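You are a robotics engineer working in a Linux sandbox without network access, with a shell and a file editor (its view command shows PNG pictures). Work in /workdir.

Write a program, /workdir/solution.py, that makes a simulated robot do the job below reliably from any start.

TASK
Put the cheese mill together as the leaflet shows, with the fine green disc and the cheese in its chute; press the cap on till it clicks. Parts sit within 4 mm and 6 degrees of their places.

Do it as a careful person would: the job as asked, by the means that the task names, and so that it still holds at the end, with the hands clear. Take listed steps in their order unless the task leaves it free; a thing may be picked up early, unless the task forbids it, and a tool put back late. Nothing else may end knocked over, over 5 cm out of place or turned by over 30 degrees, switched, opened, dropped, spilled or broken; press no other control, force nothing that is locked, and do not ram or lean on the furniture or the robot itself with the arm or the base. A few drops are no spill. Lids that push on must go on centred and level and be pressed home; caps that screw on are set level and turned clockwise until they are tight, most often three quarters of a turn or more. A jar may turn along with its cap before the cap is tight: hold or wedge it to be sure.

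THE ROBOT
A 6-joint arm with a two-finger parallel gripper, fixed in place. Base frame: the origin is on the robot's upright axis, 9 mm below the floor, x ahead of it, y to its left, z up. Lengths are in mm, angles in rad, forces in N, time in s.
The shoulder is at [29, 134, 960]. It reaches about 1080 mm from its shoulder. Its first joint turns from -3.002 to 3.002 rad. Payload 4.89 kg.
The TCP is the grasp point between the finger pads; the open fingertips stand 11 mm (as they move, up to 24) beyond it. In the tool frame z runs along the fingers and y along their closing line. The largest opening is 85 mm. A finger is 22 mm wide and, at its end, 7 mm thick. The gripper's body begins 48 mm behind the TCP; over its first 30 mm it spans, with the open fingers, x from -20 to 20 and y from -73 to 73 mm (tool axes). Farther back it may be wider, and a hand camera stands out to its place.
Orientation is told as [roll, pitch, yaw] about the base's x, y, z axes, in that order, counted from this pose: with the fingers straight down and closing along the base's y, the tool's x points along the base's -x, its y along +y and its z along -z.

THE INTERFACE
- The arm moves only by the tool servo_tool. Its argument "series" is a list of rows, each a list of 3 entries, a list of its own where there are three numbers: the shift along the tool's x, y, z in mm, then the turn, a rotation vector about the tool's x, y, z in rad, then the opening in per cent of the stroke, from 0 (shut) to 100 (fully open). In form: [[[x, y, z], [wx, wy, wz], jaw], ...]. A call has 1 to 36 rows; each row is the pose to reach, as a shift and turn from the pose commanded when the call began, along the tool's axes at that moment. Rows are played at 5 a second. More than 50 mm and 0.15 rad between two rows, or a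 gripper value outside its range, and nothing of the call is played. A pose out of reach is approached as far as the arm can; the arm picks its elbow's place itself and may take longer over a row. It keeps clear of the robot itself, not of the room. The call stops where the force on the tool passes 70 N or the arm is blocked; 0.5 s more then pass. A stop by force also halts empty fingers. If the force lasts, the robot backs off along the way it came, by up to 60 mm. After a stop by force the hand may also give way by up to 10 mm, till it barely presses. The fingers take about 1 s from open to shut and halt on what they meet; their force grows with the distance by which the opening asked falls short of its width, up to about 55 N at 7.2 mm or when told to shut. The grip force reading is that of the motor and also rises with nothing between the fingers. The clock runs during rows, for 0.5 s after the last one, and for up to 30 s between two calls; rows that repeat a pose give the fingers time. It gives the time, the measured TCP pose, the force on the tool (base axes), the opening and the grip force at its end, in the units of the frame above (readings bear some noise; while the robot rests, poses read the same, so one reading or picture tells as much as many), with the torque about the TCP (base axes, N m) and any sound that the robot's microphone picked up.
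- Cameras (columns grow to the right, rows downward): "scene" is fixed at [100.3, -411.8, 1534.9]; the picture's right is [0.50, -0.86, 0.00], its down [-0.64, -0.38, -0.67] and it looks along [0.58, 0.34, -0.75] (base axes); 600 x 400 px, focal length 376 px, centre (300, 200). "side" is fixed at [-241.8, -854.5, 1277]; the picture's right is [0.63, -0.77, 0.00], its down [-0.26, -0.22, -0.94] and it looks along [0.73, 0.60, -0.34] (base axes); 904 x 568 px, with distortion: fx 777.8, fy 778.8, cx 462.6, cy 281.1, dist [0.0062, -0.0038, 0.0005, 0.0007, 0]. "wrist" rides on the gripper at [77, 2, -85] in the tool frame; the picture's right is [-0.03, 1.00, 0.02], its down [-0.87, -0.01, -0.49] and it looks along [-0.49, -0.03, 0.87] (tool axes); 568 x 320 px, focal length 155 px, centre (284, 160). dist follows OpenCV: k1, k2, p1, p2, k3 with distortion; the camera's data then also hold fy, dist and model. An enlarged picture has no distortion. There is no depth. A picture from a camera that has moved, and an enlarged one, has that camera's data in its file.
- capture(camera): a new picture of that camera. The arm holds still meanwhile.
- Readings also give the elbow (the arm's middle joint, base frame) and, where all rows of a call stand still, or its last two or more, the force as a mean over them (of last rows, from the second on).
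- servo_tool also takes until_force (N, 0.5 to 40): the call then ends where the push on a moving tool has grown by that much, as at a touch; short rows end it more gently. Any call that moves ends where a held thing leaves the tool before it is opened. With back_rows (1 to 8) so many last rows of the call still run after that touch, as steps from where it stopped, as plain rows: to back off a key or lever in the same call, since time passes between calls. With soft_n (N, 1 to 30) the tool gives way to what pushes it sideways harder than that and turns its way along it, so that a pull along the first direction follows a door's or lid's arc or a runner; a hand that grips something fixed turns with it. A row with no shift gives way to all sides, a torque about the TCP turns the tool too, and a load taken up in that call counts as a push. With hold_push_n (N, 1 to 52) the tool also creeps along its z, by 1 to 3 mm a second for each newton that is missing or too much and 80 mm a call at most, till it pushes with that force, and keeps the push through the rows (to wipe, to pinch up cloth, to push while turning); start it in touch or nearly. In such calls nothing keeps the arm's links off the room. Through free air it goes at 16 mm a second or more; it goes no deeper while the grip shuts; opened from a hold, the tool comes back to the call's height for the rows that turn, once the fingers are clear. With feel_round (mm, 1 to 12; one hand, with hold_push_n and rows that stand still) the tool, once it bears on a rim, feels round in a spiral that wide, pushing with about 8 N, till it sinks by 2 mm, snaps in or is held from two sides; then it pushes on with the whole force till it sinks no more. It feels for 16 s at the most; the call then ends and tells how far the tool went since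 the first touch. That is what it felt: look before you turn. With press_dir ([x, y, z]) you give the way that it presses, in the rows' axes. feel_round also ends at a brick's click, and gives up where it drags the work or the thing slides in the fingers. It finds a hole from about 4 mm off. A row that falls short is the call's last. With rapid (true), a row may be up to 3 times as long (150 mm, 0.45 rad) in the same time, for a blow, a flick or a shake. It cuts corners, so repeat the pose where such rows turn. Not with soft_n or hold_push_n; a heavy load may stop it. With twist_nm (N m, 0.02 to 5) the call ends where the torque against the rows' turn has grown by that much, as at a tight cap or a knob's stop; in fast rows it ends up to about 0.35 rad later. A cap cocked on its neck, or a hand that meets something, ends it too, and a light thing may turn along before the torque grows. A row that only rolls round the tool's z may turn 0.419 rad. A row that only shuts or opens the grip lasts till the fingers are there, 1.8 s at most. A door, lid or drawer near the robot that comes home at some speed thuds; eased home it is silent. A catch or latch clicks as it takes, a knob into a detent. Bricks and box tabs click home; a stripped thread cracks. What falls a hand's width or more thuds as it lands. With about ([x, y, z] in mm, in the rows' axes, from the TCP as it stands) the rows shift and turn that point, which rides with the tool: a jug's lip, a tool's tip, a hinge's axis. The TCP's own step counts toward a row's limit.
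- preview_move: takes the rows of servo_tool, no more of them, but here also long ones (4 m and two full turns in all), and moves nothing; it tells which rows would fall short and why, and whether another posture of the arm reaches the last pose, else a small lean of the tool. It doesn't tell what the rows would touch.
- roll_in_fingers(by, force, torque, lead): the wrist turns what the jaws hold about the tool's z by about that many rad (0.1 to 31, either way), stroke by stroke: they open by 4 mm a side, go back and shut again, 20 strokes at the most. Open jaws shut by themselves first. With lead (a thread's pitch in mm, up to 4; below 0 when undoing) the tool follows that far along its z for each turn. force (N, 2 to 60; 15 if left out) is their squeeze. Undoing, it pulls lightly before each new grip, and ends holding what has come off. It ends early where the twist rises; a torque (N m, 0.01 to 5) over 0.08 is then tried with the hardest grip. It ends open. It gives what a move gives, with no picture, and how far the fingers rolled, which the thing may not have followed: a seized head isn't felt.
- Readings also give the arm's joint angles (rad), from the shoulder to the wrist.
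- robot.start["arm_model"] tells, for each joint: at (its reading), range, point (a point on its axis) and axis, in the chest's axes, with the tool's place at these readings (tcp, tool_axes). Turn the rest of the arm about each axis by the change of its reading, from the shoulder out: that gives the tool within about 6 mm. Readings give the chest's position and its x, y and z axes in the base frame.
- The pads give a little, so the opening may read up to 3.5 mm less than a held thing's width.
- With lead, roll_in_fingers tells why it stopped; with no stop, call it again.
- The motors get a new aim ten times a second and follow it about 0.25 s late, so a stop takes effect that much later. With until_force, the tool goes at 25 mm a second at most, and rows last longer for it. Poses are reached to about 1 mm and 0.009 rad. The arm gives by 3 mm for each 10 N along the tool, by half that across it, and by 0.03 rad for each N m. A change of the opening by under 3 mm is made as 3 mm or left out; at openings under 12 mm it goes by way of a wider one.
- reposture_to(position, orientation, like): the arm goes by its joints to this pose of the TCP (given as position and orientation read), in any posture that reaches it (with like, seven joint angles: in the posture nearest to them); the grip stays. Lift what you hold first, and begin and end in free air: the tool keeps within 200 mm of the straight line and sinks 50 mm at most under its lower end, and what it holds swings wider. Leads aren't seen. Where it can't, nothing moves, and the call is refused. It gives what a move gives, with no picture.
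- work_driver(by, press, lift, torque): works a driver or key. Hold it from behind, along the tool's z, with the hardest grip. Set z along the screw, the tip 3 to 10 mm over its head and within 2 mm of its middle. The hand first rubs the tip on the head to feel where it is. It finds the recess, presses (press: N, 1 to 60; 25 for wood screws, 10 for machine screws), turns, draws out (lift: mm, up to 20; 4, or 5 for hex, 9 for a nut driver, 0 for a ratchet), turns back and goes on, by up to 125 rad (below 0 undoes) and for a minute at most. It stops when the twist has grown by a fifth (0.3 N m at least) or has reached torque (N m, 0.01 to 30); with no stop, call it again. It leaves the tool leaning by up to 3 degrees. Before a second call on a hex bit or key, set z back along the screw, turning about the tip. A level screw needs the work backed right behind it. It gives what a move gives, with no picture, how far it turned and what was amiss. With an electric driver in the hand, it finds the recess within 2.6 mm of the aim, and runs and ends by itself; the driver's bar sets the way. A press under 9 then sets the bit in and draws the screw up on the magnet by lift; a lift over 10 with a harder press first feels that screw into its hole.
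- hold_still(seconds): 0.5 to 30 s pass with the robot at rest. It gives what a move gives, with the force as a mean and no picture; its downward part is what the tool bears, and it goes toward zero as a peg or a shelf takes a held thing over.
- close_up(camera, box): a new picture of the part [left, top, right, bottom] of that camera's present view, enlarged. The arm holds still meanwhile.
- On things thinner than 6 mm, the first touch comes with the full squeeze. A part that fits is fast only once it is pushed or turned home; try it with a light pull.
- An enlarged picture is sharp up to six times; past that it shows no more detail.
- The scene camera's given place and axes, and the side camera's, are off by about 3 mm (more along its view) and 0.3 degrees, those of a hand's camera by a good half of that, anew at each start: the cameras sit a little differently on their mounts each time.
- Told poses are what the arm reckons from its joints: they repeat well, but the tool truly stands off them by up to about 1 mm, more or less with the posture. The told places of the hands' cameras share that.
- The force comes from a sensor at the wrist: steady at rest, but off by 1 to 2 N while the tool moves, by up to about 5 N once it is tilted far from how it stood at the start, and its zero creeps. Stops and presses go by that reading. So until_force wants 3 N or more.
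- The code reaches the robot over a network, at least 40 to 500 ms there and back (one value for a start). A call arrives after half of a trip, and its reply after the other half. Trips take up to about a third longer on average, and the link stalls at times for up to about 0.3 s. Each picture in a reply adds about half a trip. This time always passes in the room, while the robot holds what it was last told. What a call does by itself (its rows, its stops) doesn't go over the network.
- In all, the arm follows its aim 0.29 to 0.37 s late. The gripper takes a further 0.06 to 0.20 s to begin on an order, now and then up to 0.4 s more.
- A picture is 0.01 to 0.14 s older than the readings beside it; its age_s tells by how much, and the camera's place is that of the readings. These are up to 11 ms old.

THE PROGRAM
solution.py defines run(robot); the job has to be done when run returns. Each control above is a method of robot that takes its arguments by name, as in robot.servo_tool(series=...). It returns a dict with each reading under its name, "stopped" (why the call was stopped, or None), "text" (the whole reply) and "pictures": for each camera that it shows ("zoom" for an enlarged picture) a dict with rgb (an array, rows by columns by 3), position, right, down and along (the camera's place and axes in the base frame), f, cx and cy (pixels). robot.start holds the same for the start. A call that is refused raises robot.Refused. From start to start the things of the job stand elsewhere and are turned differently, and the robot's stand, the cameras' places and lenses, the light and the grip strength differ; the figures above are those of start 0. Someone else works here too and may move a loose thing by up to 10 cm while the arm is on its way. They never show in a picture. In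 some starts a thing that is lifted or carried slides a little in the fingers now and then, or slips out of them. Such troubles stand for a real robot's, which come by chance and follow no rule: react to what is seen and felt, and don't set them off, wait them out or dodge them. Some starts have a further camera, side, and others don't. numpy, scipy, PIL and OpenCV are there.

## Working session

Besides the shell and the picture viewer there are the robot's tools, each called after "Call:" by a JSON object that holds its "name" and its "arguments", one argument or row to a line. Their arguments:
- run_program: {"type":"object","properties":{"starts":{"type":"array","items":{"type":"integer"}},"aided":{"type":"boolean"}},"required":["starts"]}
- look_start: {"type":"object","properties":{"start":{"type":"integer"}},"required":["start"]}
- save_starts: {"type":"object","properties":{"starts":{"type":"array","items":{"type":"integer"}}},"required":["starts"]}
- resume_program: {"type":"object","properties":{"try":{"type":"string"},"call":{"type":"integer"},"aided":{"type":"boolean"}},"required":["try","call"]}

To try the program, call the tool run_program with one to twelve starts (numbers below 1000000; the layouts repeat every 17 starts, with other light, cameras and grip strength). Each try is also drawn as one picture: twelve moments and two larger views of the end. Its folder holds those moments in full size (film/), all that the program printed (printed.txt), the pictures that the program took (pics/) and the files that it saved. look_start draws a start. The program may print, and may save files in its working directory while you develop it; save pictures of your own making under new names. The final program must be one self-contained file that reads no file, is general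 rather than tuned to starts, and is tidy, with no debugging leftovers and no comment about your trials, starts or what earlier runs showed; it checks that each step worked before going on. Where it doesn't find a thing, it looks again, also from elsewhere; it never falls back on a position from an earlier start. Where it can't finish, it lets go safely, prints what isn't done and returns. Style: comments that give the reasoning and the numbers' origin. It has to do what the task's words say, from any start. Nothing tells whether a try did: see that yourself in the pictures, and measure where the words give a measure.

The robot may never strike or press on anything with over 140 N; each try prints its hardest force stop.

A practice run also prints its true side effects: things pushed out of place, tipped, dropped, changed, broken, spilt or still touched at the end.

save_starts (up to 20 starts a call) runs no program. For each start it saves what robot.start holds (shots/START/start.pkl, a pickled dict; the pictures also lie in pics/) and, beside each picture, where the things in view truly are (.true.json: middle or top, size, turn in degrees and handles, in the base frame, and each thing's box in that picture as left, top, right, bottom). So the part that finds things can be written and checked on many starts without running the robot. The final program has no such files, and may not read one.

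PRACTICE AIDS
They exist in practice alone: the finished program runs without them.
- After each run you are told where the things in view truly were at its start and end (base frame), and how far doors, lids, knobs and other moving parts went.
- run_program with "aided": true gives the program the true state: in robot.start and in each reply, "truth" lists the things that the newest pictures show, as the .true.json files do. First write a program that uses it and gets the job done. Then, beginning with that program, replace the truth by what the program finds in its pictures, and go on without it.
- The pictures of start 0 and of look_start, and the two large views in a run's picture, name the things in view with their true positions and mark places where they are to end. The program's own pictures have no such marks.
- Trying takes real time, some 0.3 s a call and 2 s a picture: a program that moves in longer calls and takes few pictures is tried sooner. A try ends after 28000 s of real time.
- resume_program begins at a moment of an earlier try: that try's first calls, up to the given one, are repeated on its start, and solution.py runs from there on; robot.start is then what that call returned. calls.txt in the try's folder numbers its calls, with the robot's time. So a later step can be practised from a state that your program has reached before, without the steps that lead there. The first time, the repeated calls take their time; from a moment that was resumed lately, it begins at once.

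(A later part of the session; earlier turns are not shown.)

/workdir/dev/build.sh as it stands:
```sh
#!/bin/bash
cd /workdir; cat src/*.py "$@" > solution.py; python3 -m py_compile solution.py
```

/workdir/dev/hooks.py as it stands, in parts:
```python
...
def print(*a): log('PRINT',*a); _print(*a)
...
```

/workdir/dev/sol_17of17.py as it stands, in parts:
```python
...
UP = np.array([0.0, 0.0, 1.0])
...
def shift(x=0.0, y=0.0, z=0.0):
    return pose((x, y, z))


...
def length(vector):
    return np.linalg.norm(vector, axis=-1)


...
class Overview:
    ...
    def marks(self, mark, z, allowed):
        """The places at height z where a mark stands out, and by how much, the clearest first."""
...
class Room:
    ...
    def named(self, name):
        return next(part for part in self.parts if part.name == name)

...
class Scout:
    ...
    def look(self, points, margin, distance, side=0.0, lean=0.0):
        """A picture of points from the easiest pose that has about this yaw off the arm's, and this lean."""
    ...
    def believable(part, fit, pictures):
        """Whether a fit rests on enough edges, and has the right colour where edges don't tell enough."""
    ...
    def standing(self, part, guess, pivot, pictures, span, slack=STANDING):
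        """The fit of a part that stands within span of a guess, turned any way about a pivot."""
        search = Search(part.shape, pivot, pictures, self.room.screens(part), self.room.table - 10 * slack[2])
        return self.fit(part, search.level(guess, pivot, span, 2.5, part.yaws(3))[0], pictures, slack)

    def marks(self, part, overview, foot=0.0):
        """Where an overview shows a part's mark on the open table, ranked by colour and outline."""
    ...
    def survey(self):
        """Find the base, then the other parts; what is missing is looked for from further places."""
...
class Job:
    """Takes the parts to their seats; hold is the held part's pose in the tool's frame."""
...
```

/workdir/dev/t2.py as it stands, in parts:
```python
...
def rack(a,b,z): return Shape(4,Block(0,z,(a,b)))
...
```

View /tmp/m.png

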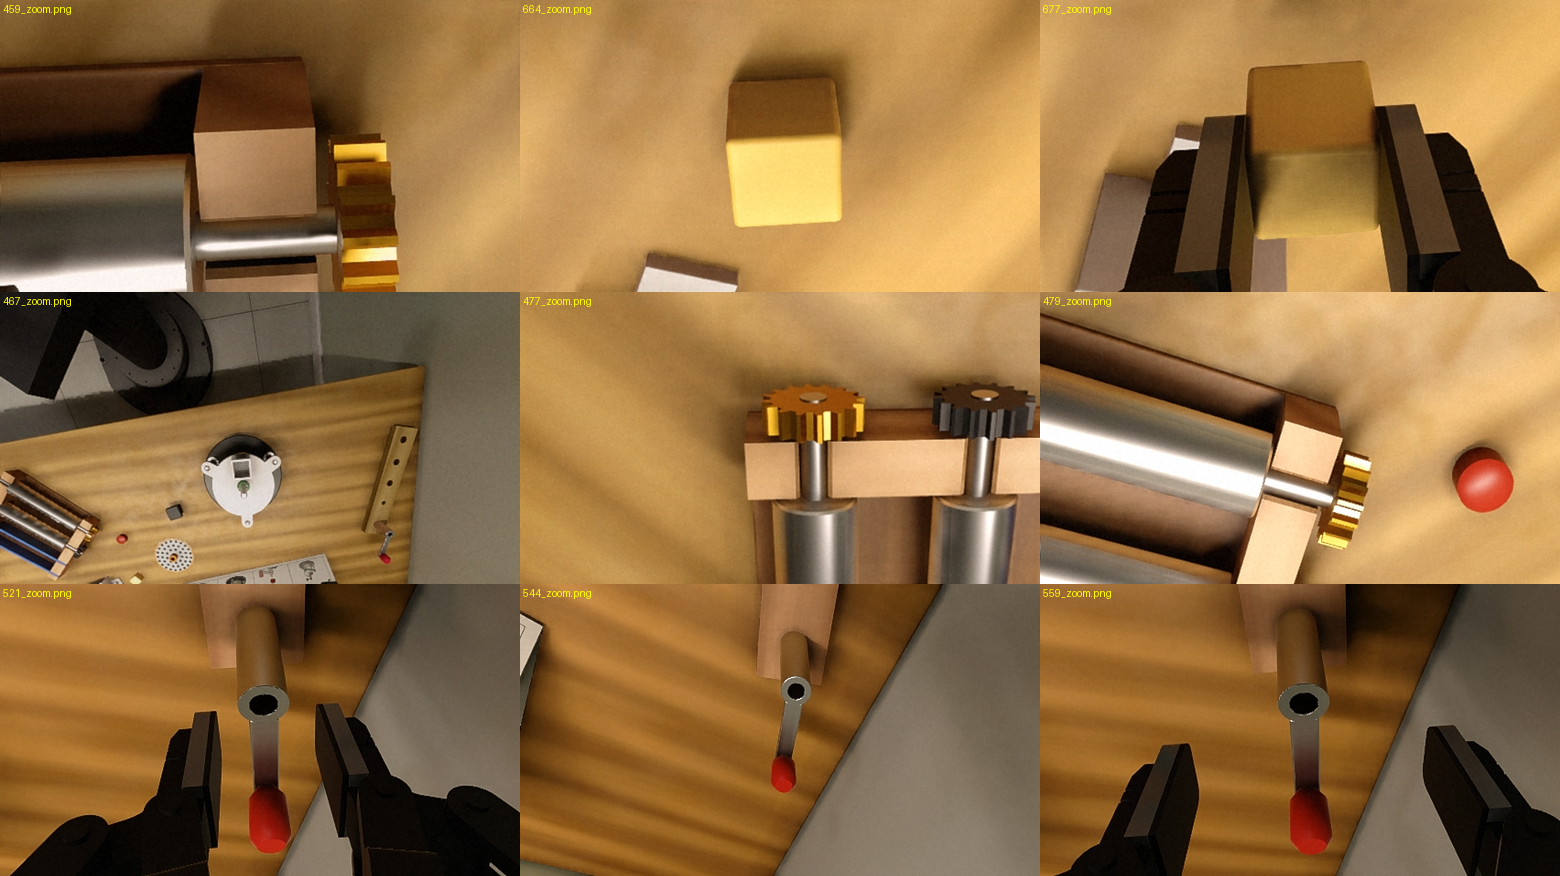

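```bash
cd /workdir && cp /tmp/sol_021.py dev/sol_17of17.py && cat > dev/cands.py <<'EOF'

import pickle
def pack(p): return dict(rgb=np.uint8(p.rgb),f=p.f,centre=p.centre,camera=p.camera,tool=p.tool)
NAMES={'cheese':'cheese cube','pusher':'cheese pusher','cap':'spindle cap','cup':'catch cup','green disc':'fine shredding disc'}
def run(robot):
    job=Job(robot); s=job.scout; room=job.room
    s.survey(); out=[]; T={t['name']:np.array(t['centre']) for t in robot.start['truth']+robot.capture(camera='scene')['truth']}
    for name in ('cup','cheese','pusher','cap'):
        part=room.named(name); true=T.get(NAMES[name])
        if true is not None and length(part.middle-true)>6: print('WRONG',name)
        for k,place in enumerate(s.marks(part,s.latest)):
            reach=length((part.shape.points-part.mark.at)[:,:2]).max()
            ps=s.look(np.array([place,place-UP*part.mark.at]),reach+20,430)
            if ps:
                f=s.standing(part,shift(*place-part.mark.at),place,ps,20)
                out.append(dict(name=name,rank=k,place=place,pic=pack(ps[0]),at=f.at,score=f.score,count=f.count,ok=s.believable(part,f,ps),true=true))
    pickle.dump(dict(c=out,ats=[p.at for p in room.parts],rack=room.rack.at,spare=room.spare.at,table=room.table),open('cands.pkl','wb'))
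EOF
dev/build.sh dev/cands.py
```

```text
(no output)
```

Call:
{"name": "run_program", "arguments": {
  "starts": [115,102,103,104,106,107,108,109,111,113,114,118],
  "aided": true
}}

```text
start 115: the program ran to its end; ended at 241 s after 102 calls; force stops 0; side effects: none; picture: runs/024_start115/film.png
truly, at the start (base frame, mm): cheese mill base middle [545.0, -108.0, 754.0], turned -138.0 degrees; mill leg middle [778.0, 172.0, 799.0], turned -31.0 degrees; mill leg middle [803.0, 131.0, 799.0], turned 77.0 degrees; mill leg middle [828.0, 90.0, 799.0], turned 120.0 degrees; catch cup middle [379.0, -202.0, 760.0], turned -136.0 degrees; mill housing middle [779.0, -56.0, 746.0], turned -121.0 degrees; mill spindle middle [853.0, 49.0, 795.0], turned -129.0 degrees; fine shredding disc middle [309.0, -304.0, 744.0], turned 30.0 degrees; mill lid middle [660.0, 58.0, 753.0], turned -126.0 degrees; cheese cube middle [482.0, -487.0, 746.0], turned 169.0 degrees; cheese pusher middle [467.0, -266.0, 753.0], turned 145.0 degrees; mill crank middle [897.0, -24.0, 800.0], turned -59.0 degrees; spindle cap middle [400.0, -407.0, 744.0], turned 26.0 degrees; coarse shredding disc middle [526.0, -379.0, 744.0], turned -148.0 degrees; drive roller middle [244.0, -416.0, 766.0], turned 87.0 degrees; cheese mill leaflet middle [780.0, -352.0, 861.0], turned -131.0 degrees
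truly, at the end (base frame, mm): cheese mill base middle [545.0, -108.0, 754.0], turned -138.0 degrees; mill leg middle [778.0, 172.0, 799.0], turned -31.0 degrees; mill leg middle [803.0, 131.0, 799.0], turned 77.0 degrees; mill leg middle [828.0, 90.0, 799.0], turned 120.0 degrees; catch cup middle [379.0, -202.0, 760.0], turned -136.0 degrees; mill housing middle [779.0, -56.0, 746.0], turned -121.0 degrees; mill spindle middle [853.0, 49.0, 795.0], turned -129.0 degrees; fine shredding disc middle [309.0, -304.0, 744.0], turned 30.0 degrees; mill lid middle [660.0, 58.0, 753.0], turned -126.0 degrees; cheese cube middle [482.0, -487.0, 746.0], turned 169.0 degrees; cheese pusher middle [467.0, -266.0, 753.0], turned 145.0 degrees; mill crank middle [897.0, -24.0, 800.0], turned -59.0 degrees; spindle cap middle [400.0, -407.0, 744.0], turned 26.0 degrees; drive roller middle [244.0, -416.0, 766.0], turned 87.0 degrees; idler roller middle [249.0, -474.0, 766.0], turned 87.0 degrees; roller rest middle [243.0, -484.0, 753.0], turned 177.0 degrees
WRONG cheese

start 102: the program ran to its end; ended at 238 s after 98 calls; force stops 0; side effects: none; picture: runs/024_start102/film.png
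truly, at the start (base frame, mm): cheese mill base middle [682.0, -121.0, 768.0], turned -119.0 degrees; mill leg middle [783.0, 249.0, 812.0], turned 174.0 degrees; mill leg middle [817.0, 215.0, 812.0], turned -95.0 degrees; mill leg middle [850.0, 181.0, 812.0], turned 127.0 degrees; catch cup middle [499.0, -175.0, 773.0], turned -124.0 degrees; mill housing middle [830.0, -3.0, 760.0], turned 68.0 degrees; mill spindle middle [884.0, 146.0, 809.0], turned 166.0 degrees; fine shredding disc middle [430.0, -290.0, 758.0], turned -105.0 degrees; mill lid middle [722.0, 132.0, 767.0], turned 138.0 degrees; cheese cube middle [642.0, -426.0, 760.0], turned 2.0 degrees; cheese pusher middle [886.0, -197.0, 767.0], turned -167.0 degrees; mill crank middle [943.0, 86.0, 814.0], turned -46.0 degrees; spindle cap middle [659.0, -476.0, 757.0], turned 63.0 degrees; coarse shredding disc middle [659.0, -285.0, 758.0], turned -132.0 degrees; idler roller middle [358.0, -514.0, 782.0], turned 156.0 degrees; drive roller middle [296.0, -497.0, 782.0], turned 156.0 degrees
truly, at the end (base frame, mm): cheese mill base middle [682.0, -121.0, 768.0], turned -119.0 degrees; mill leg middle [783.0, 249.0, 812.0], turned 174.0 degrees; mill leg middle [817.0, 215.0, 812.0], turned -95.0 degrees; mill leg middle [850.0, 181.0, 812.0], turned 127.0 degrees; catch cup middle [499.0, -175.0, 773.0], turned -124.0 degrees; mill housing middle [830.0, -3.0, 760.0], turned 68.0 degrees; mill spindle middle [884.0, 146.0, 809.0], turned 166.0 degrees; fine shredding disc middle [430.0, -290.0, 758.0], turned -105.0 degrees; mill lid middle [722.0, 132.0, 767.0], turned 138.0 degrees; cheese cube middle [642.0, -426.0, 760.0], turned 2.0 degrees; cheese pusher middle [886.0, -197.0, 767.0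], turned -167.0 degrees; mill crank middle [943.0, 86.0, 814.0], turned -46.0 degrees; spindle cap middle [659.0, -476.0, 757.0], turned 63.0 degrees; drive roller middle [296.0, -497.0, 782.0], turned 156.0 degrees; idler roller middle [358.0, -514.0, 782.0], turned 156.0 degrees; roller rest middle [366.0, -525.0, 769.0], turned -114.0 degrees

start 103: the program ran to its end; ended at 226 s after 98 calls; force stops 0; side effects: none; picture: runs/024_start103/film.png
truly, at the start (base frame, mm): cheese mill base middle [624.0, -304.0, 762.0], turned -140.0 degrees; mill leg middle [819.0, -36.0, 807.0], turned 103.0 degrees; mill leg middle [852.0, -71.0, 807.0], turned 17.0 degrees; mill leg middle [885.0, -106.0, 807.0], turned 131.0 degrees; catch cup middle [387.0, -238.0, 767.0], turned -131.0 degrees; mill housing middle [685.0, -77.0, 754.0], turned -166.0 degrees; mill spindle middle [918.0, -141.0, 803.0], turned -131.0 degrees; fine shredding disc middle [301.0, -361.0, 752.0], turned 141.0 degrees; mill lid middle [802.0, -220.0, 761.0], turned -124.0 degrees; cheese cube middle [362.0, -471.0, 754.0], turned 80.0 degrees; cheese pusher middle [451.0, -358.0, 761.0], turned 125.0 degrees; mill crank middle [976.0, -204.0, 808.0], turned -47.0 degrees; spindle cap middle [436.0, -594.0, 752.0], turned -48.0 degrees; cheese mill leaflet middle [832.0, -461.0, 874.0], turned -143.0 degrees; coarse shredding disc middle [530.0, -483.0, 752.0], turned -176.0 degrees; parts block middle [888.0, -109.0, 769.0], turned -47.0 degrees
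truly, at the end (base frame, mm): cheese mill base middle [624.0, -304.0, 762.0], turned -140.0 degrees; mill leg middle [819.0, -36.0, 807.0], turned 103.0 degrees; mill leg middle [852.0, -71.0, 807.0], turned 17.0 degrees; mill leg middle [885.0, -106.0, 807.0], turned 131.0 degrees; catch cup middle [387.0, -238.0, 767.0], turned -131.0 degrees; mill housing middle [685.0, -77.0, 754.0], turned -166.0 degrees; mill spindle middle [918.0, -141.0, 803.0], turned -131.0 degrees; fine shredding disc middle [301.0, -361.0, 752.0], turned 141.0 degrees; mill lid middle [802.0, -220.0, 761.0], turned -124.0 degrees; cheese cube middle [362.0, -471.0, 754.0], turned 80.0 degrees; cheese pusher middle [451.0, -358.0, 761.0], turned 125.0 degrees; mill crank middle [976.0, -204.0, 808.0], turned -47.0 degrees; spindle cap middle [436.0, -594.0, 752.0], turned -48.0 degrees; coarse shredding disc middle [530.0, -483.0, 752.0], turned -176.0 degrees; feed hopper middle [311.0, -676.0, 760.0], turned -131.0 degrees; scraper strip middle [228.0, -610.0, 766.0], turned -138.0 degrees

start 104: the program ran to its end; ended at 214 s after 100 calls; force stops 0; side effects: none; picture: runs/024_start104/film.png
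truly, at the start (base frame, mm): cheese mill base middle [602.0, -359.0, 751.0], turned -127.0 degrees; mill leg middle [820.0, -84.0, 796.0], turned -2.0 degrees; mill leg middle [853.0, -119.0, 796.0], turned 81.0 degrees; mill leg middle [885.0, -155.0, 796.0], turned -167.0 degrees; catch cup middle [431.0, -356.0, 757.0], turned -163.0 degrees; mill housing middle [847.0, -328.0, 743.0], turned -135.0 degrees; mill spindle middle [918.0, -190.0, 792.0], turned -76.0 degrees; fine shredding disc middle [312.0, -400.0, 741.0], turned 32.0 degrees; mill lid middle [706.0, -187.0, 750.0], turned -151.0 degrees; cheese cube middle [409.0, -526.0, 743.0], turned 52.0 degrees; cheese pusher middle [635.0, -508.0, 750.0], turned -148.0 degrees; mill crank middle [975.0, -253.0, 797.0], turned -48.0 degrees; spindle cap middle [703.0, -547.0, 741.0], turned -158.0 degrees; coarse shredding disc middle [525.0, -520.0, 741.0], turned -118.0 degrees
truly, at the end (base frame, mm): cheese mill base middle [602.0, -359.0, 751.0], turned -127.0 degrees; mill leg middle [820.0, -84.0, 796.0], turned -2.0 degrees; mill leg middle [853.0, -119.0, 796.0], turned 81.0 degrees; mill leg middle [885.0, -155.0, 796.0], turned -167.0 degrees; catch cup middle [431.0, -356.0, 757.0], turned -163.0 degrees; mill housing middle [847.0, -328.0, 743.0], turned -135.0 degrees; mill spindle middle [918.0, -190.0, 792.0], turned -76.0 degrees; fine shredding disc middle [312.0, -400.0, 741.0], turned 32.0 degrees; mill lid middle [706.0, -187.0, 750.0], turned -151.0 degrees; cheese cube middle [409.0, -526.0, 743.0], turned 52.0 degrees; cheese pusher middle [635.0, -508.0, 750.0], turned -148.0 degrees; mill crank middle [975.0, -253.0, 797.0], turned -48.0 degrees; spindle cap middle [703.0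, -547.0, 741.0], turned -158.0 degrees; parts block middle [888.0, -158.0, 758.0], turned -47.0 degrees

start 106: the program ran to its end; ended at 195 s after 96 calls; force stops 0; side effects: none; picture: runs/024_start106/film.png
truly, at the start (base frame, mm): cheese mill base middle [678.0, 17.0, 765.0], turned -139.0 degrees; mill leg middle [805.0, 328.0, 809.0], turned -145.0 degrees; mill leg middle [843.0, 299.0, 809.0], turned 176.0 degrees; mill leg middle [882.0, 271.0, 809.0], turned 84.0 degrees; catch cup middle [558.0, -89.0, 770.0], turned -133.0 degrees; mill housing middle [916.0, 101.0, 757.0], turned -107.0 degrees; mill spindle middle [921.0, 243.0, 806.0], turned 35.0 degrees; fine shredding disc middle [485.0, -181.0, 755.0], turned -102.0 degrees; mill lid middle [740.0, 182.0, 764.0], turned -129.0 degrees; cheese cube middle [675.0, -278.0, 757.0], turned -93.0 degrees; cheese pusher middle [830.0, -60.0, 764.0], turned -94.0 degrees; mill crank middle [989.0, 192.0, 811.0], turned -36.0 degrees; spindle cap middle [624.0, -130.0, 754.0], turned -6.0 degrees; idler roller middle [416.0, -416.0, 777.0], turned 166.0 degrees; coarse shredding disc middle [753.0, -171.0, 755.0], turned -134.0 degrees; drive roller middle [357.0, -410.0, 777.0], turned 166.0 degrees
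truly, at the end (base frame, mm): cheese mill base middle [678.0, 17.0, 765.0], turned -139.0 degrees; mill leg middle [805.0, 328.0, 809.0], turned -145.0 degrees; mill leg middle [843.0, 299.0, 809.0], turned 176.0 degrees; mill leg middle [882.0, 271.0, 809.0], turned 84.0 degrees; catch cup middle [558.0, -89.0, 770.0], turned -133.0 degrees; mill housing middle [916.0, 101.0, 757.0], turned -107.0 degrees; mill spindle middle [921.0, 243.0, 806.0], turned 35.0 degrees; fine shredding disc middle [485.0, -181.0, 755.0], turned -102.0 degrees; mill lid middle [740.0, 182.0, 764.0], turned -129.0 degrees; cheese cube middle [675.0, -278.0, 757.0], turned -93.0 degrees; cheese pusher middle [830.0, -60.0, 764.0], turned -94.0 degrees; mill crank middle [989.0, 192.0, 811.0], turned -36.0 degrees; spindle cap middle [624.0, -130.0, 754.0], turned -6.0 degrees; cheese mill leaflet middle [1040.0, -151.0, 869.0], turned -106.0 degrees; coarse shredding disc middle [753.0, -171.0, 755.0], turned -134.0 degrees

start 107: the program ran to its end; ended at 210 s after 102 calls; force stops 0; side effects: none; picture: runs/024_start107/film.png
truly, at the start (base frame, mm): cheese mill base middle [594.0, -183.0, 750.0], turned -132.0 degrees; mill leg middle [727.0, 160.0, 794.0], turned 2.0 degrees; mill leg middle [770.0, 138.0, 794.0], turned 57.0 degrees; mill leg middle [813.0, 117.0, 794.0], turned 125.0 degrees; catch cup middle [424.0, -219.0, 755.0], turned -109.0 degrees; mill housing middle [645.0, 40.0, 742.0], turned -132.0 degrees; mill spindle middle [856.0, 95.0, 791.0], turned 71.0 degrees; fine shredding disc middle [362.0, -330.0, 740.0], turned 67.0 degrees; mill lid middle [789.0, -35.0, 749.0], turned -113.0 degrees; cheese cube middle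 [699.0, -286.0, 742.0], turned 140.0 degrees; cheese pusher middle [475.0, -380.0, 749.0], turned 90.0 degrees; mill crank middle [932.0, 56.0, 796.0], turned -27.0 degrees; spindle cap middle [458.0, -449.0, 739.0], turned -89.0 degrees; parts block middle [817.0, 115.0, 757.0], turned -27.0 degrees; coarse shredding disc middle [668.0, -398.0, 740.0], turned -147.0 degrees
truly, at the end (base frame, mm): cheese mill base middle [594.0, -183.0, 750.0], turned -132.0 degrees; mill leg middle [727.0, 160.0, 794.0], turned 2.0 degrees; mill leg middle [770.0, 138.0, 794.0], turned 57.0 degrees; mill leg middle [813.0, 117.0, 794.0], turned 125.0 degrees; catch cup middle [424.0, -219.0, 755.0], turned -109.0 degrees; mill housing middle [645.0, 40.0, 742.0], turned -132.0 degrees; mill spindle middle [856.0, 95.0, 791.0], turned 71.0 degrees; fine shredding disc middle [362.0, -330.0, 740.0], turned 67.0 degrees; mill lid middle [789.0, -35.0, 749.0], turned -113.0 degrees; cheese cube middle [699.0, -286.0, 742.0], turned 140.0 degrees; cheese pusher middle [475.0, -380.0, 749.0], turned 90.0 degrees; mill crank middle [932.0, 56.0, 796.0], turned -27.0 degrees; spindle cap middle [458.0, -449.0, 739.0], turned -89.0 degrees; feed hopper middle [487.0, -642.0, 749.0], turned -116.0 degrees; scraper strip middle [361.0, -617.0, 754.0], turned -140.0 degrees; scraper strip middle [333.0, -584.0, 754.0], turned -140.0 degrees

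start 108: the program ran to its end; ended at 226 s after 99 calls; force stops 0; side effects: none; picture: runs/024_start108/film.png
truly, at the start (base frame, mm): cheese mill base middle [469.0, -322.0, 769.0], turned -158.0 degrees; mill leg middle [671.0, -49.0, 813.0], turned -102.0 degrees; mill leg middle [700.0, -88.0, 813.0], turned -20.0 degrees; mill leg middle [728.0, -127.0, 813.0], turned -50.0 degrees; catch cup middle [314.0, -303.0, 774.0], turned -142.0 degrees; mill housing middle [669.0, -276.0, 761.0], turned -128.0 degrees; mill spindle middle [756.0, -165.0, 810.0], turned -68.0 degrees; fine shredding disc middle [184.0, -339.0, 759.0], turned -160.0 degrees; mill lid middle [580.0, -139.0, 768.0], turned -127.0 degrees; cheese cube middle [365.0, -222.0, 761.0], turned -109.0 degrees; cheese pusher middle [341.0, -394.0, 768.0], turned 123.0 degrees; mill crank middle [806.0, -234.0, 815.0], turned -54.0 degrees; spindle cap middle [315.0, -587.0, 758.0], turned -48.0 degrees; parts block middle [730.0, -130.0, 776.0], turned -54.0 degrees; cheese mill leaflet middle [625.0, -550.0, 885.0], turned -143.0 degrees; coarse shredding disc middle [394.0, -509.0, 759.0], turned 169.0 degrees
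truly, at the end (base frame, mm): cheese mill base middle [469.0, -322.0, 769.0], turned -158.0 degrees; mill leg middle [671.0, -49.0, 813.0], turned -102.0 degrees; mill leg middle [700.0, -88.0, 813.0], turned -20.0 degrees; mill leg middle [728.0, -127.0, 813.0], turned -50.0 degrees; catch cup middle [314.0, -303.0, 774.0], turned -142.0 degrees; mill housing middle [669.0, -276.0, 761.0], turned -128.0 degrees; mill spindle middle [756.0, -165.0, 810.0], turned -68.0 degrees; fine shredding disc middle [184.0, -339.0, 759.0], turned -160.0 degrees; mill lid middle [580.0, -139.0, 768.0], turned -127.0 degrees; cheese cube middle [365.0, -222.0, 761.0], turned -109.0 degrees; cheese pusher middle [341.0, -394.0, 768.0], turned 123.0 degrees; mill crank middle [806.0, -234.0, 815.0], turned -54.0 degrees; spindle cap middle [315.0, -587.0, 758.0], turned -48.0 degrees; idler roller middle [15.0, -505.0, 781.0], turned 133.0 degrees; drive roller middle [-31.0, -468.0, 781.0], turned 133.0 degrees; scraper strip middle [44.0, -546.0, 772.0], turned -137.0 degrees

start 109: the program ran to its end; ended at 342 s after 143 calls; force stops 0; side effects: none; picture: runs/024_start109/film.png
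truly, at the start (base frame, mm): cheese mill base middle [485.0, -345.0, 757.0], turned -140.0 degrees; mill leg middle [700.0, -64.0, 801.0], turned -145.0 degrees; mill leg middle [724.0, -105.0, 801.0], turned 173.0 degrees; mill leg middle [747.0, -147.0, 801.0], turned -47.0 degrees; catch cup middle [267.0, -313.0, 762.0], turned -167.0 degrees; mill housing middle [591.0, -118.0, 749.0], turned 94.0 degrees; mill spindle middle [771.0, -189.0, 798.0], turned 129.0 degrees; fine shredding disc middle [189.0, -397.0, 747.0], turned -163.0 degrees; mill lid middle [676.0, -325.0, 756.0], turned -138.0 degrees; cheese cube middle [215.0, -516.0, 749.0], turned 39.0 degrees; cheese pusher middle [399.0, -209.0, 756.0], turned -67.0 degrees; mill crank middle [813.0, -263.0, 803.0], turned -61.0 degrees; spindle cap middle [517.0, -189.0, 746.0], turned 18.0 degrees; feed hopper middle [169.0, -683.0, 756.0], turned 161.0 degrees; scraper strip middle [46.0, -591.0, 760.0], turned -155.0 degrees; scraper strip middle [29.0, -554.0, 760.0], turned -155.0 degrees
truly, at the end (base frame, mm): cheese mill base middle [485.0, -345.0, 757.0], turned -140.0 degrees; mill leg middle [700.0, -64.0, 801.0], turned -145.0 degrees; mill leg middle [724.0, -105.0, 801.0], turned 173.0 degrees; mill leg middle [747.0, -147.0, 801.0], turned -47.0 degrees; catch cup middle [267.0, -313.0, 762.0], turned -167.0 degrees; mill housing middle [591.0, -118.0, 749.0], turned 94.0 degrees; mill spindle middle [771.0, -189.0, 798.0], turned 129.0 degrees; fine shredding disc middle [189.0, -397.0, 747.0], turned -163.0 degrees; mill lid middle [676.0, -325.0, 756.0], turned -138.0 degrees; cheese cube middle [215.0, -516.0, 749.0], turned 39.0 degrees; cheese pusher middle [399.0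, -209.0, 756.0], turned -67.0 degrees; mill crank middle [813.0, -263.0, 803.0], turned -61.0 degrees; spindle cap middle [517.0, -189.0, 746.0], turned 18.0 degrees; cheese mill leaflet middle [525.0, -644.0, 875.0], turned -148.0 degrees; parts block middle [749.0, -151.0, 764.0], turned -60.0 degrees

start 111: the program ran to its end; ended at 205 s after 103 calls; force stops 0; side effects: none; picture: runs/024_start111/film.png
truly, at the start (base frame, mm): cheese mill base middle [581.0, -531.0, 757.0], turned 142.0 degrees; mill leg middle [731.0, -193.0, 802.0], turned 12.0 degrees; mill leg middle [765.0, -227.0, 802.0], turned 34.0 degrees; mill leg middle [800.0, -260.0, 802.0], turned -171.0 degrees; catch cup middle [751.0, -413.0, 762.0], turned -21.0 degrees; mill housing middle [568.0, -324.0, 749.0], turned -62.0 degrees; mill spindle middle [834.0, -294.0, 798.0], turned -88.0 degrees; fine shredding disc middle [235.0, -525.0, 747.0], turned -66.0 degrees; mill lid middle [429.0, -412.0, 756.0], turned -144.0 degrees; cheese cube middle [366.0, -708.0, 749.0], turned 93.0 degrees; cheese pusher middle [265.0, -626.0, 756.0], turned -124.0 degrees; mill crank middle [895.0, -353.0, 803.0], turned -45.0 degrees; spindle cap middle [333.0, -624.0, 747.0], turned 84.0 degrees; parts block middle [803.0, -263.0, 764.0], turned -44.0 degrees
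truly, at the end (base frame, mm): cheese mill base middle [581.0, -531.0, 757.0], turned 142.0 degrees; mill leg middle [731.0, -193.0, 802.0], turned 12.0 degrees; mill leg middle [765.0, -227.0, 802.0], turned 34.0 degrees; mill leg middle [800.0, -260.0, 802.0], turned -171.0 degrees; catch cup middle [751.0, -413.0, 762.0], turned -21.0 degrees; mill housing middle [568.0, -324.0, 749.0], turned -62.0 degrees; mill spindle middle [834.0, -294.0, 798.0], turned -88.0 degrees; fine shredding disc middle [235.0, -525.0, 747.0], turned -66.0 degrees; mill lid middle [429.0, -412.0, 756.0], turned -144.0 degrees; cheese cube middle [366.0, -708.0, 749.0], turned 93.0 degrees; cheese pusher middle [265.0, -626.0, 756.0], turned -124.0 degrees; mill crank middle [895.0, -353.0, 803.0], turned -45.0 degrees; spindle cap middle [333.0, -624.0, 747.0], turned 84.0 degrees; idler roller middle [94.0, -689.0, 773.0], turned 120.0 degrees; scraper strip middle [116.0, -741.0, 763.0], turned -150.0 degrees; scraper strip middle [138.0, -780.0, 763.0], turned -150.0 degrees

start 113: the program ran to its end; ended at 227 s after 100 calls; force stops 0; side effects: none; picture: runs/024_start113/film.png
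truly, at the start (base frame, mm): cheese mill base middle [625.0, 72.0, 758.0], turned -106.0 degrees; mill leg middle [685.0, 420.0, 803.0], turned -160.0 degrees; mill leg middle [727.0, 397.0, 803.0], turned -107.0 degrees; mill leg middle [770.0, 374.0, 803.0], turned -4.0 degrees; catch cup middle [491.0, 2.0, 763.0], turned -122.0 degrees; mill housing middle [798.0, 224.0, 750.0], turned -31.0 degrees; mill spindle middle [812.0, 352.0, 799.0], turned -66.0 degrees; fine shredding disc middle [426.0, -110.0, 748.0], turned -123.0 degrees; mill lid middle [636.0, 277.0, 757.0], turned -135.0 degrees; cheese cube middle [533.0, -246.0, 750.0], turned -154.0 degrees; cheese pusher middle [514.0, -156.0, 757.0], turned -145.0 degrees; mill crank middle [887.0, 311.0, 804.0], turned -29.0 degrees; spindle cap middle [774.0, -11.0, 748.0], turned -163.0 degrees; scraper strip middle [407.0, -349.0, 764.0], turned -117.0 degrees; scraper strip middle [366.0, -328.0, 764.0], turned -117.0 degrees; idler roller middle [318.0, -297.0, 774.0], turned 153.0 degrees
truly, at the end (base frame, mm): cheese mill base middle [625.0, 72.0, 758.0], turned -106.0 degrees; mill leg middle [685.0, 420.0, 803.0], turned -160.0 degrees; mill leg middle [727.0, 397.0, 803.0], turned -107.0 degrees; mill leg middle [770.0, 374.0, 803.0], turned -4.0 degrees; catch cup middle [491.0, 2.0, 763.0], turned -122.0 degrees; mill housing middle [798.0, 224.0, 750.0], turned -31.0 degrees; mill spindle middle [812.0, 352.0, 799.0], turned -66.0 degrees; fine shredding disc middle [426.0, -110.0, 748.0], turned -123.0 degrees; mill lid middle [636.0, 277.0, 757.0], turned -135.0 degrees; cheese cube middle [533.0, -246.0, 750.0], turned -154.0 degrees; cheese pusher middle [514.0, -156.0, 757.0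], turned -145.0 degrees; mill crank middle [887.0, 311.0, 804.0], turned -29.0 degrees; spindle cap middle [774.0, -11.0, 748.0], turned -163.0 degrees; parts block middle [773.0, 372.0, 765.0], turned -28.0 degrees

start 114: the program ran to its end; ended at 231 s after 99 calls; force stops 0; side effects: none; picture: runs/024_start114/film.png
truly, at the start (base frame, mm): cheese mill base middle [489.0, -378.0, 764.0], turned -140.0 degrees; mill leg middle [706.0, -94.0, 809.0], turned 56.0 degrees; mill leg middle [733.0, -134.0, 809.0], turned -170.0 degrees; mill leg middle [759.0, -174.0, 809.0], turned 21.0 degrees; catch cup middle [325.0, -392.0, 770.0], turned -158.0 degrees; mill housing middle [639.0, -237.0, 756.0], turned -162.0 degrees; mill spindle middle [786.0, -214.0, 805.0], turned 95.0 degrees; fine shredding disc middle [227.0, -479.0, 754.0], turned -155.0 degrees; mill lid middle [752.0, -358.0, 763.0], turned -133.0 degrees; cheese cube middle [395.0, -472.0, 756.0], turned -23.0 degrees; cheese pusher middle [607.0, -467.0, 763.0], turned -47.0 degrees; mill crank middle [832.0, -285.0, 810.0], turned -57.0 degrees; spindle cap middle [271.0, -565.0, 754.0], turned -53.0 degrees; parts block middle [761.0, -177.0, 771.0], turned -57.0 degrees; coarse shredding disc middle [471.0, -557.0, 754.0], turned -129.0 degrees
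truly, at the end (base frame, mm): cheese mill base middle [489.0, -378.0, 764.0], turned -140.0 degrees; mill leg middle [706.0, -94.0, 809.0], turned 56.0 degrees; mill leg middle [733.0, -134.0, 809.0], turned -170.0 degrees; mill leg middle [759.0, -174.0, 809.0], turned 21.0 degrees; catch cup middle [325.0, -392.0, 770.0], turned -158.0 degrees; mill housing middle [639.0, -237.0, 756.0], turned -162.0 degrees; mill spindle middle [786.0, -214.0, 805.0], turned 95.0 degrees; fine shredding disc middle [227.0, -479.0, 754.0], turned -155.0 degrees; mill lid middle [752.0, -358.0, 763.0], turned -133.0 degrees; cheese cube middle [395.0, -472.0, 756.0], turned -23.0 degrees; cheese pusher middle [607.0, -467.0, 763.0], turned -47.0 degrees; mill crank middle [832.0, -285.0, 810.0], turned -57.0 degrees; spindle cap middle [271.0, -565.0, 754.0], turned -53.0 degrees; drive roller middle [-1.0, -557.0, 779.0], turned 119.0 degrees; idler roller middle [38.0, -609.0, 779.0], turned 119.0 degrees; roller rest middle [38.0, -622.0, 765.0], turned -151.0 degrees

start 118: the program ran to its end; ended at 251 s after 100 calls; force stops 0; side effects: none; picture: runs/024_start118/film.png
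truly, at the start (base frame, mm): cheese mill base middle [641.0, -137.0, 752.0], turned -114.0 degrees; mill leg middle [827.0, 194.0, 797.0], turned -8.0 degrees; mill leg middle [851.0, 153.0, 797.0], turned -1.0 degrees; mill leg middle [875.0, 111.0, 797.0], turned 58.0 degrees; catch cup middle [438.0, -92.0, 757.0], turned -130.0 degrees; mill housing middle [673.0, 122.0, 744.0], turned -138.0 degrees; mill spindle middle [899.0, 70.0, 793.0], turned -85.0 degrees; fine shredding disc middle [355.0, -217.0, 742.0], turned -153.0 degrees; mill lid middle [799.0, 25.0, 751.0], turned -121.0 degrees; cheese cube middle [479.0, -254.0, 744.0], turned -28.0 degrees; cheese pusher middle [546.0, 21.0, 751.0], turned -33.0 degrees; mill crank middle [942.0, -4.0, 798.0], turned -60.0 degrees; spindle cap middle [433.0, -331.0, 742.0], turned -101.0 degrees; scraper strip middle [298.0, -507.0, 757.0], turned -124.0 degrees; feed hopper middle [416.0, -503.0, 750.0], turned -133.0 degrees; scraper strip middle [261.0, -483.0, 757.0], turned -124.0 degrees
truly, at the end (base frame, mm): cheese mill base middle [641.0, -137.0, 752.0], turned -114.0 degrees; mill leg middle [827.0, 194.0, 797.0], turned -8.0 degrees; mill leg middle [851.0, 153.0, 797.0], turned -1.0 degrees; mill leg middle [875.0, 111.0, 797.0], turned 58.0 degrees; catch cup middle [438.0, -92.0, 757.0], turned -130.0 degrees; mill housing middle [673.0, 122.0, 744.0], turned -138.0 degrees; mill spindle middle [899.0, 70.0, 793.0], turned -85.0 degrees; fine shredding disc middle [355.0, -217.0, 742.0], turned -153.0 degrees; mill lid middle [799.0, 25.0, 751.0], turned -121.0 degrees; cheese cube middle [479.0, -254.0, 744.0], turned -28.0 degrees; cheese pusher middle [546.0, 21.0, 751.0], turned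 -33.0 degrees; mill crank middle [942.0, -4.0, 798.0], turned -60.0 degrees; spindle cap middle [433.0, -331.0, 742.0], turned -101.0 degrees; idler roller middle [220.0, -447.0, 767.0], turned 146.0 degrees; scraper strip middle [261.0, -483.0, 757.0], turned -124.0 degrees; scraper strip middle [298.0, -507.0, 757.0], turned -124.0 degrees
```

```bash
cd /workdir; ls; ls src dev; wc -l src/*
```

```text
__pycache__
dev
mont.py
pics
runs
shots
show.py
solution.py
src
start0
dev:
Ms.pkl
build.sh
cands.py
check.py
collect.py
drop.py
ed.py
exp1.py
exp2.py
hooks.py
mini.py
peek.py
probe.py
sol_17of17.py
t1.py
t2.py
t3.py
t4.py
t5.py
t6.py
t7.py
t_chart.py
t_leaf.py
t_push.py
t_reach.py
t_wall.py
tools.py

src:
10_geom.py
20_parts.py
30_fit.py
32_search.py
35_spot.py
40_arm.py
45_kit.py
50_eyes.py
55_room.py
60_scout.py
70_job.py
  313 src/10_geom.py
   49 src/20_parts.py
  156 src/30_fit.py
  113 src/32_search.py
  156 src/35_spot.py
  132 src/40_arm.py
  137 src/45_kit.py
   37 src/50_eyes.py
  210 src/55_room.py
  269 src/60_scout.py
  332 src/70_job.py
 1904 total
```

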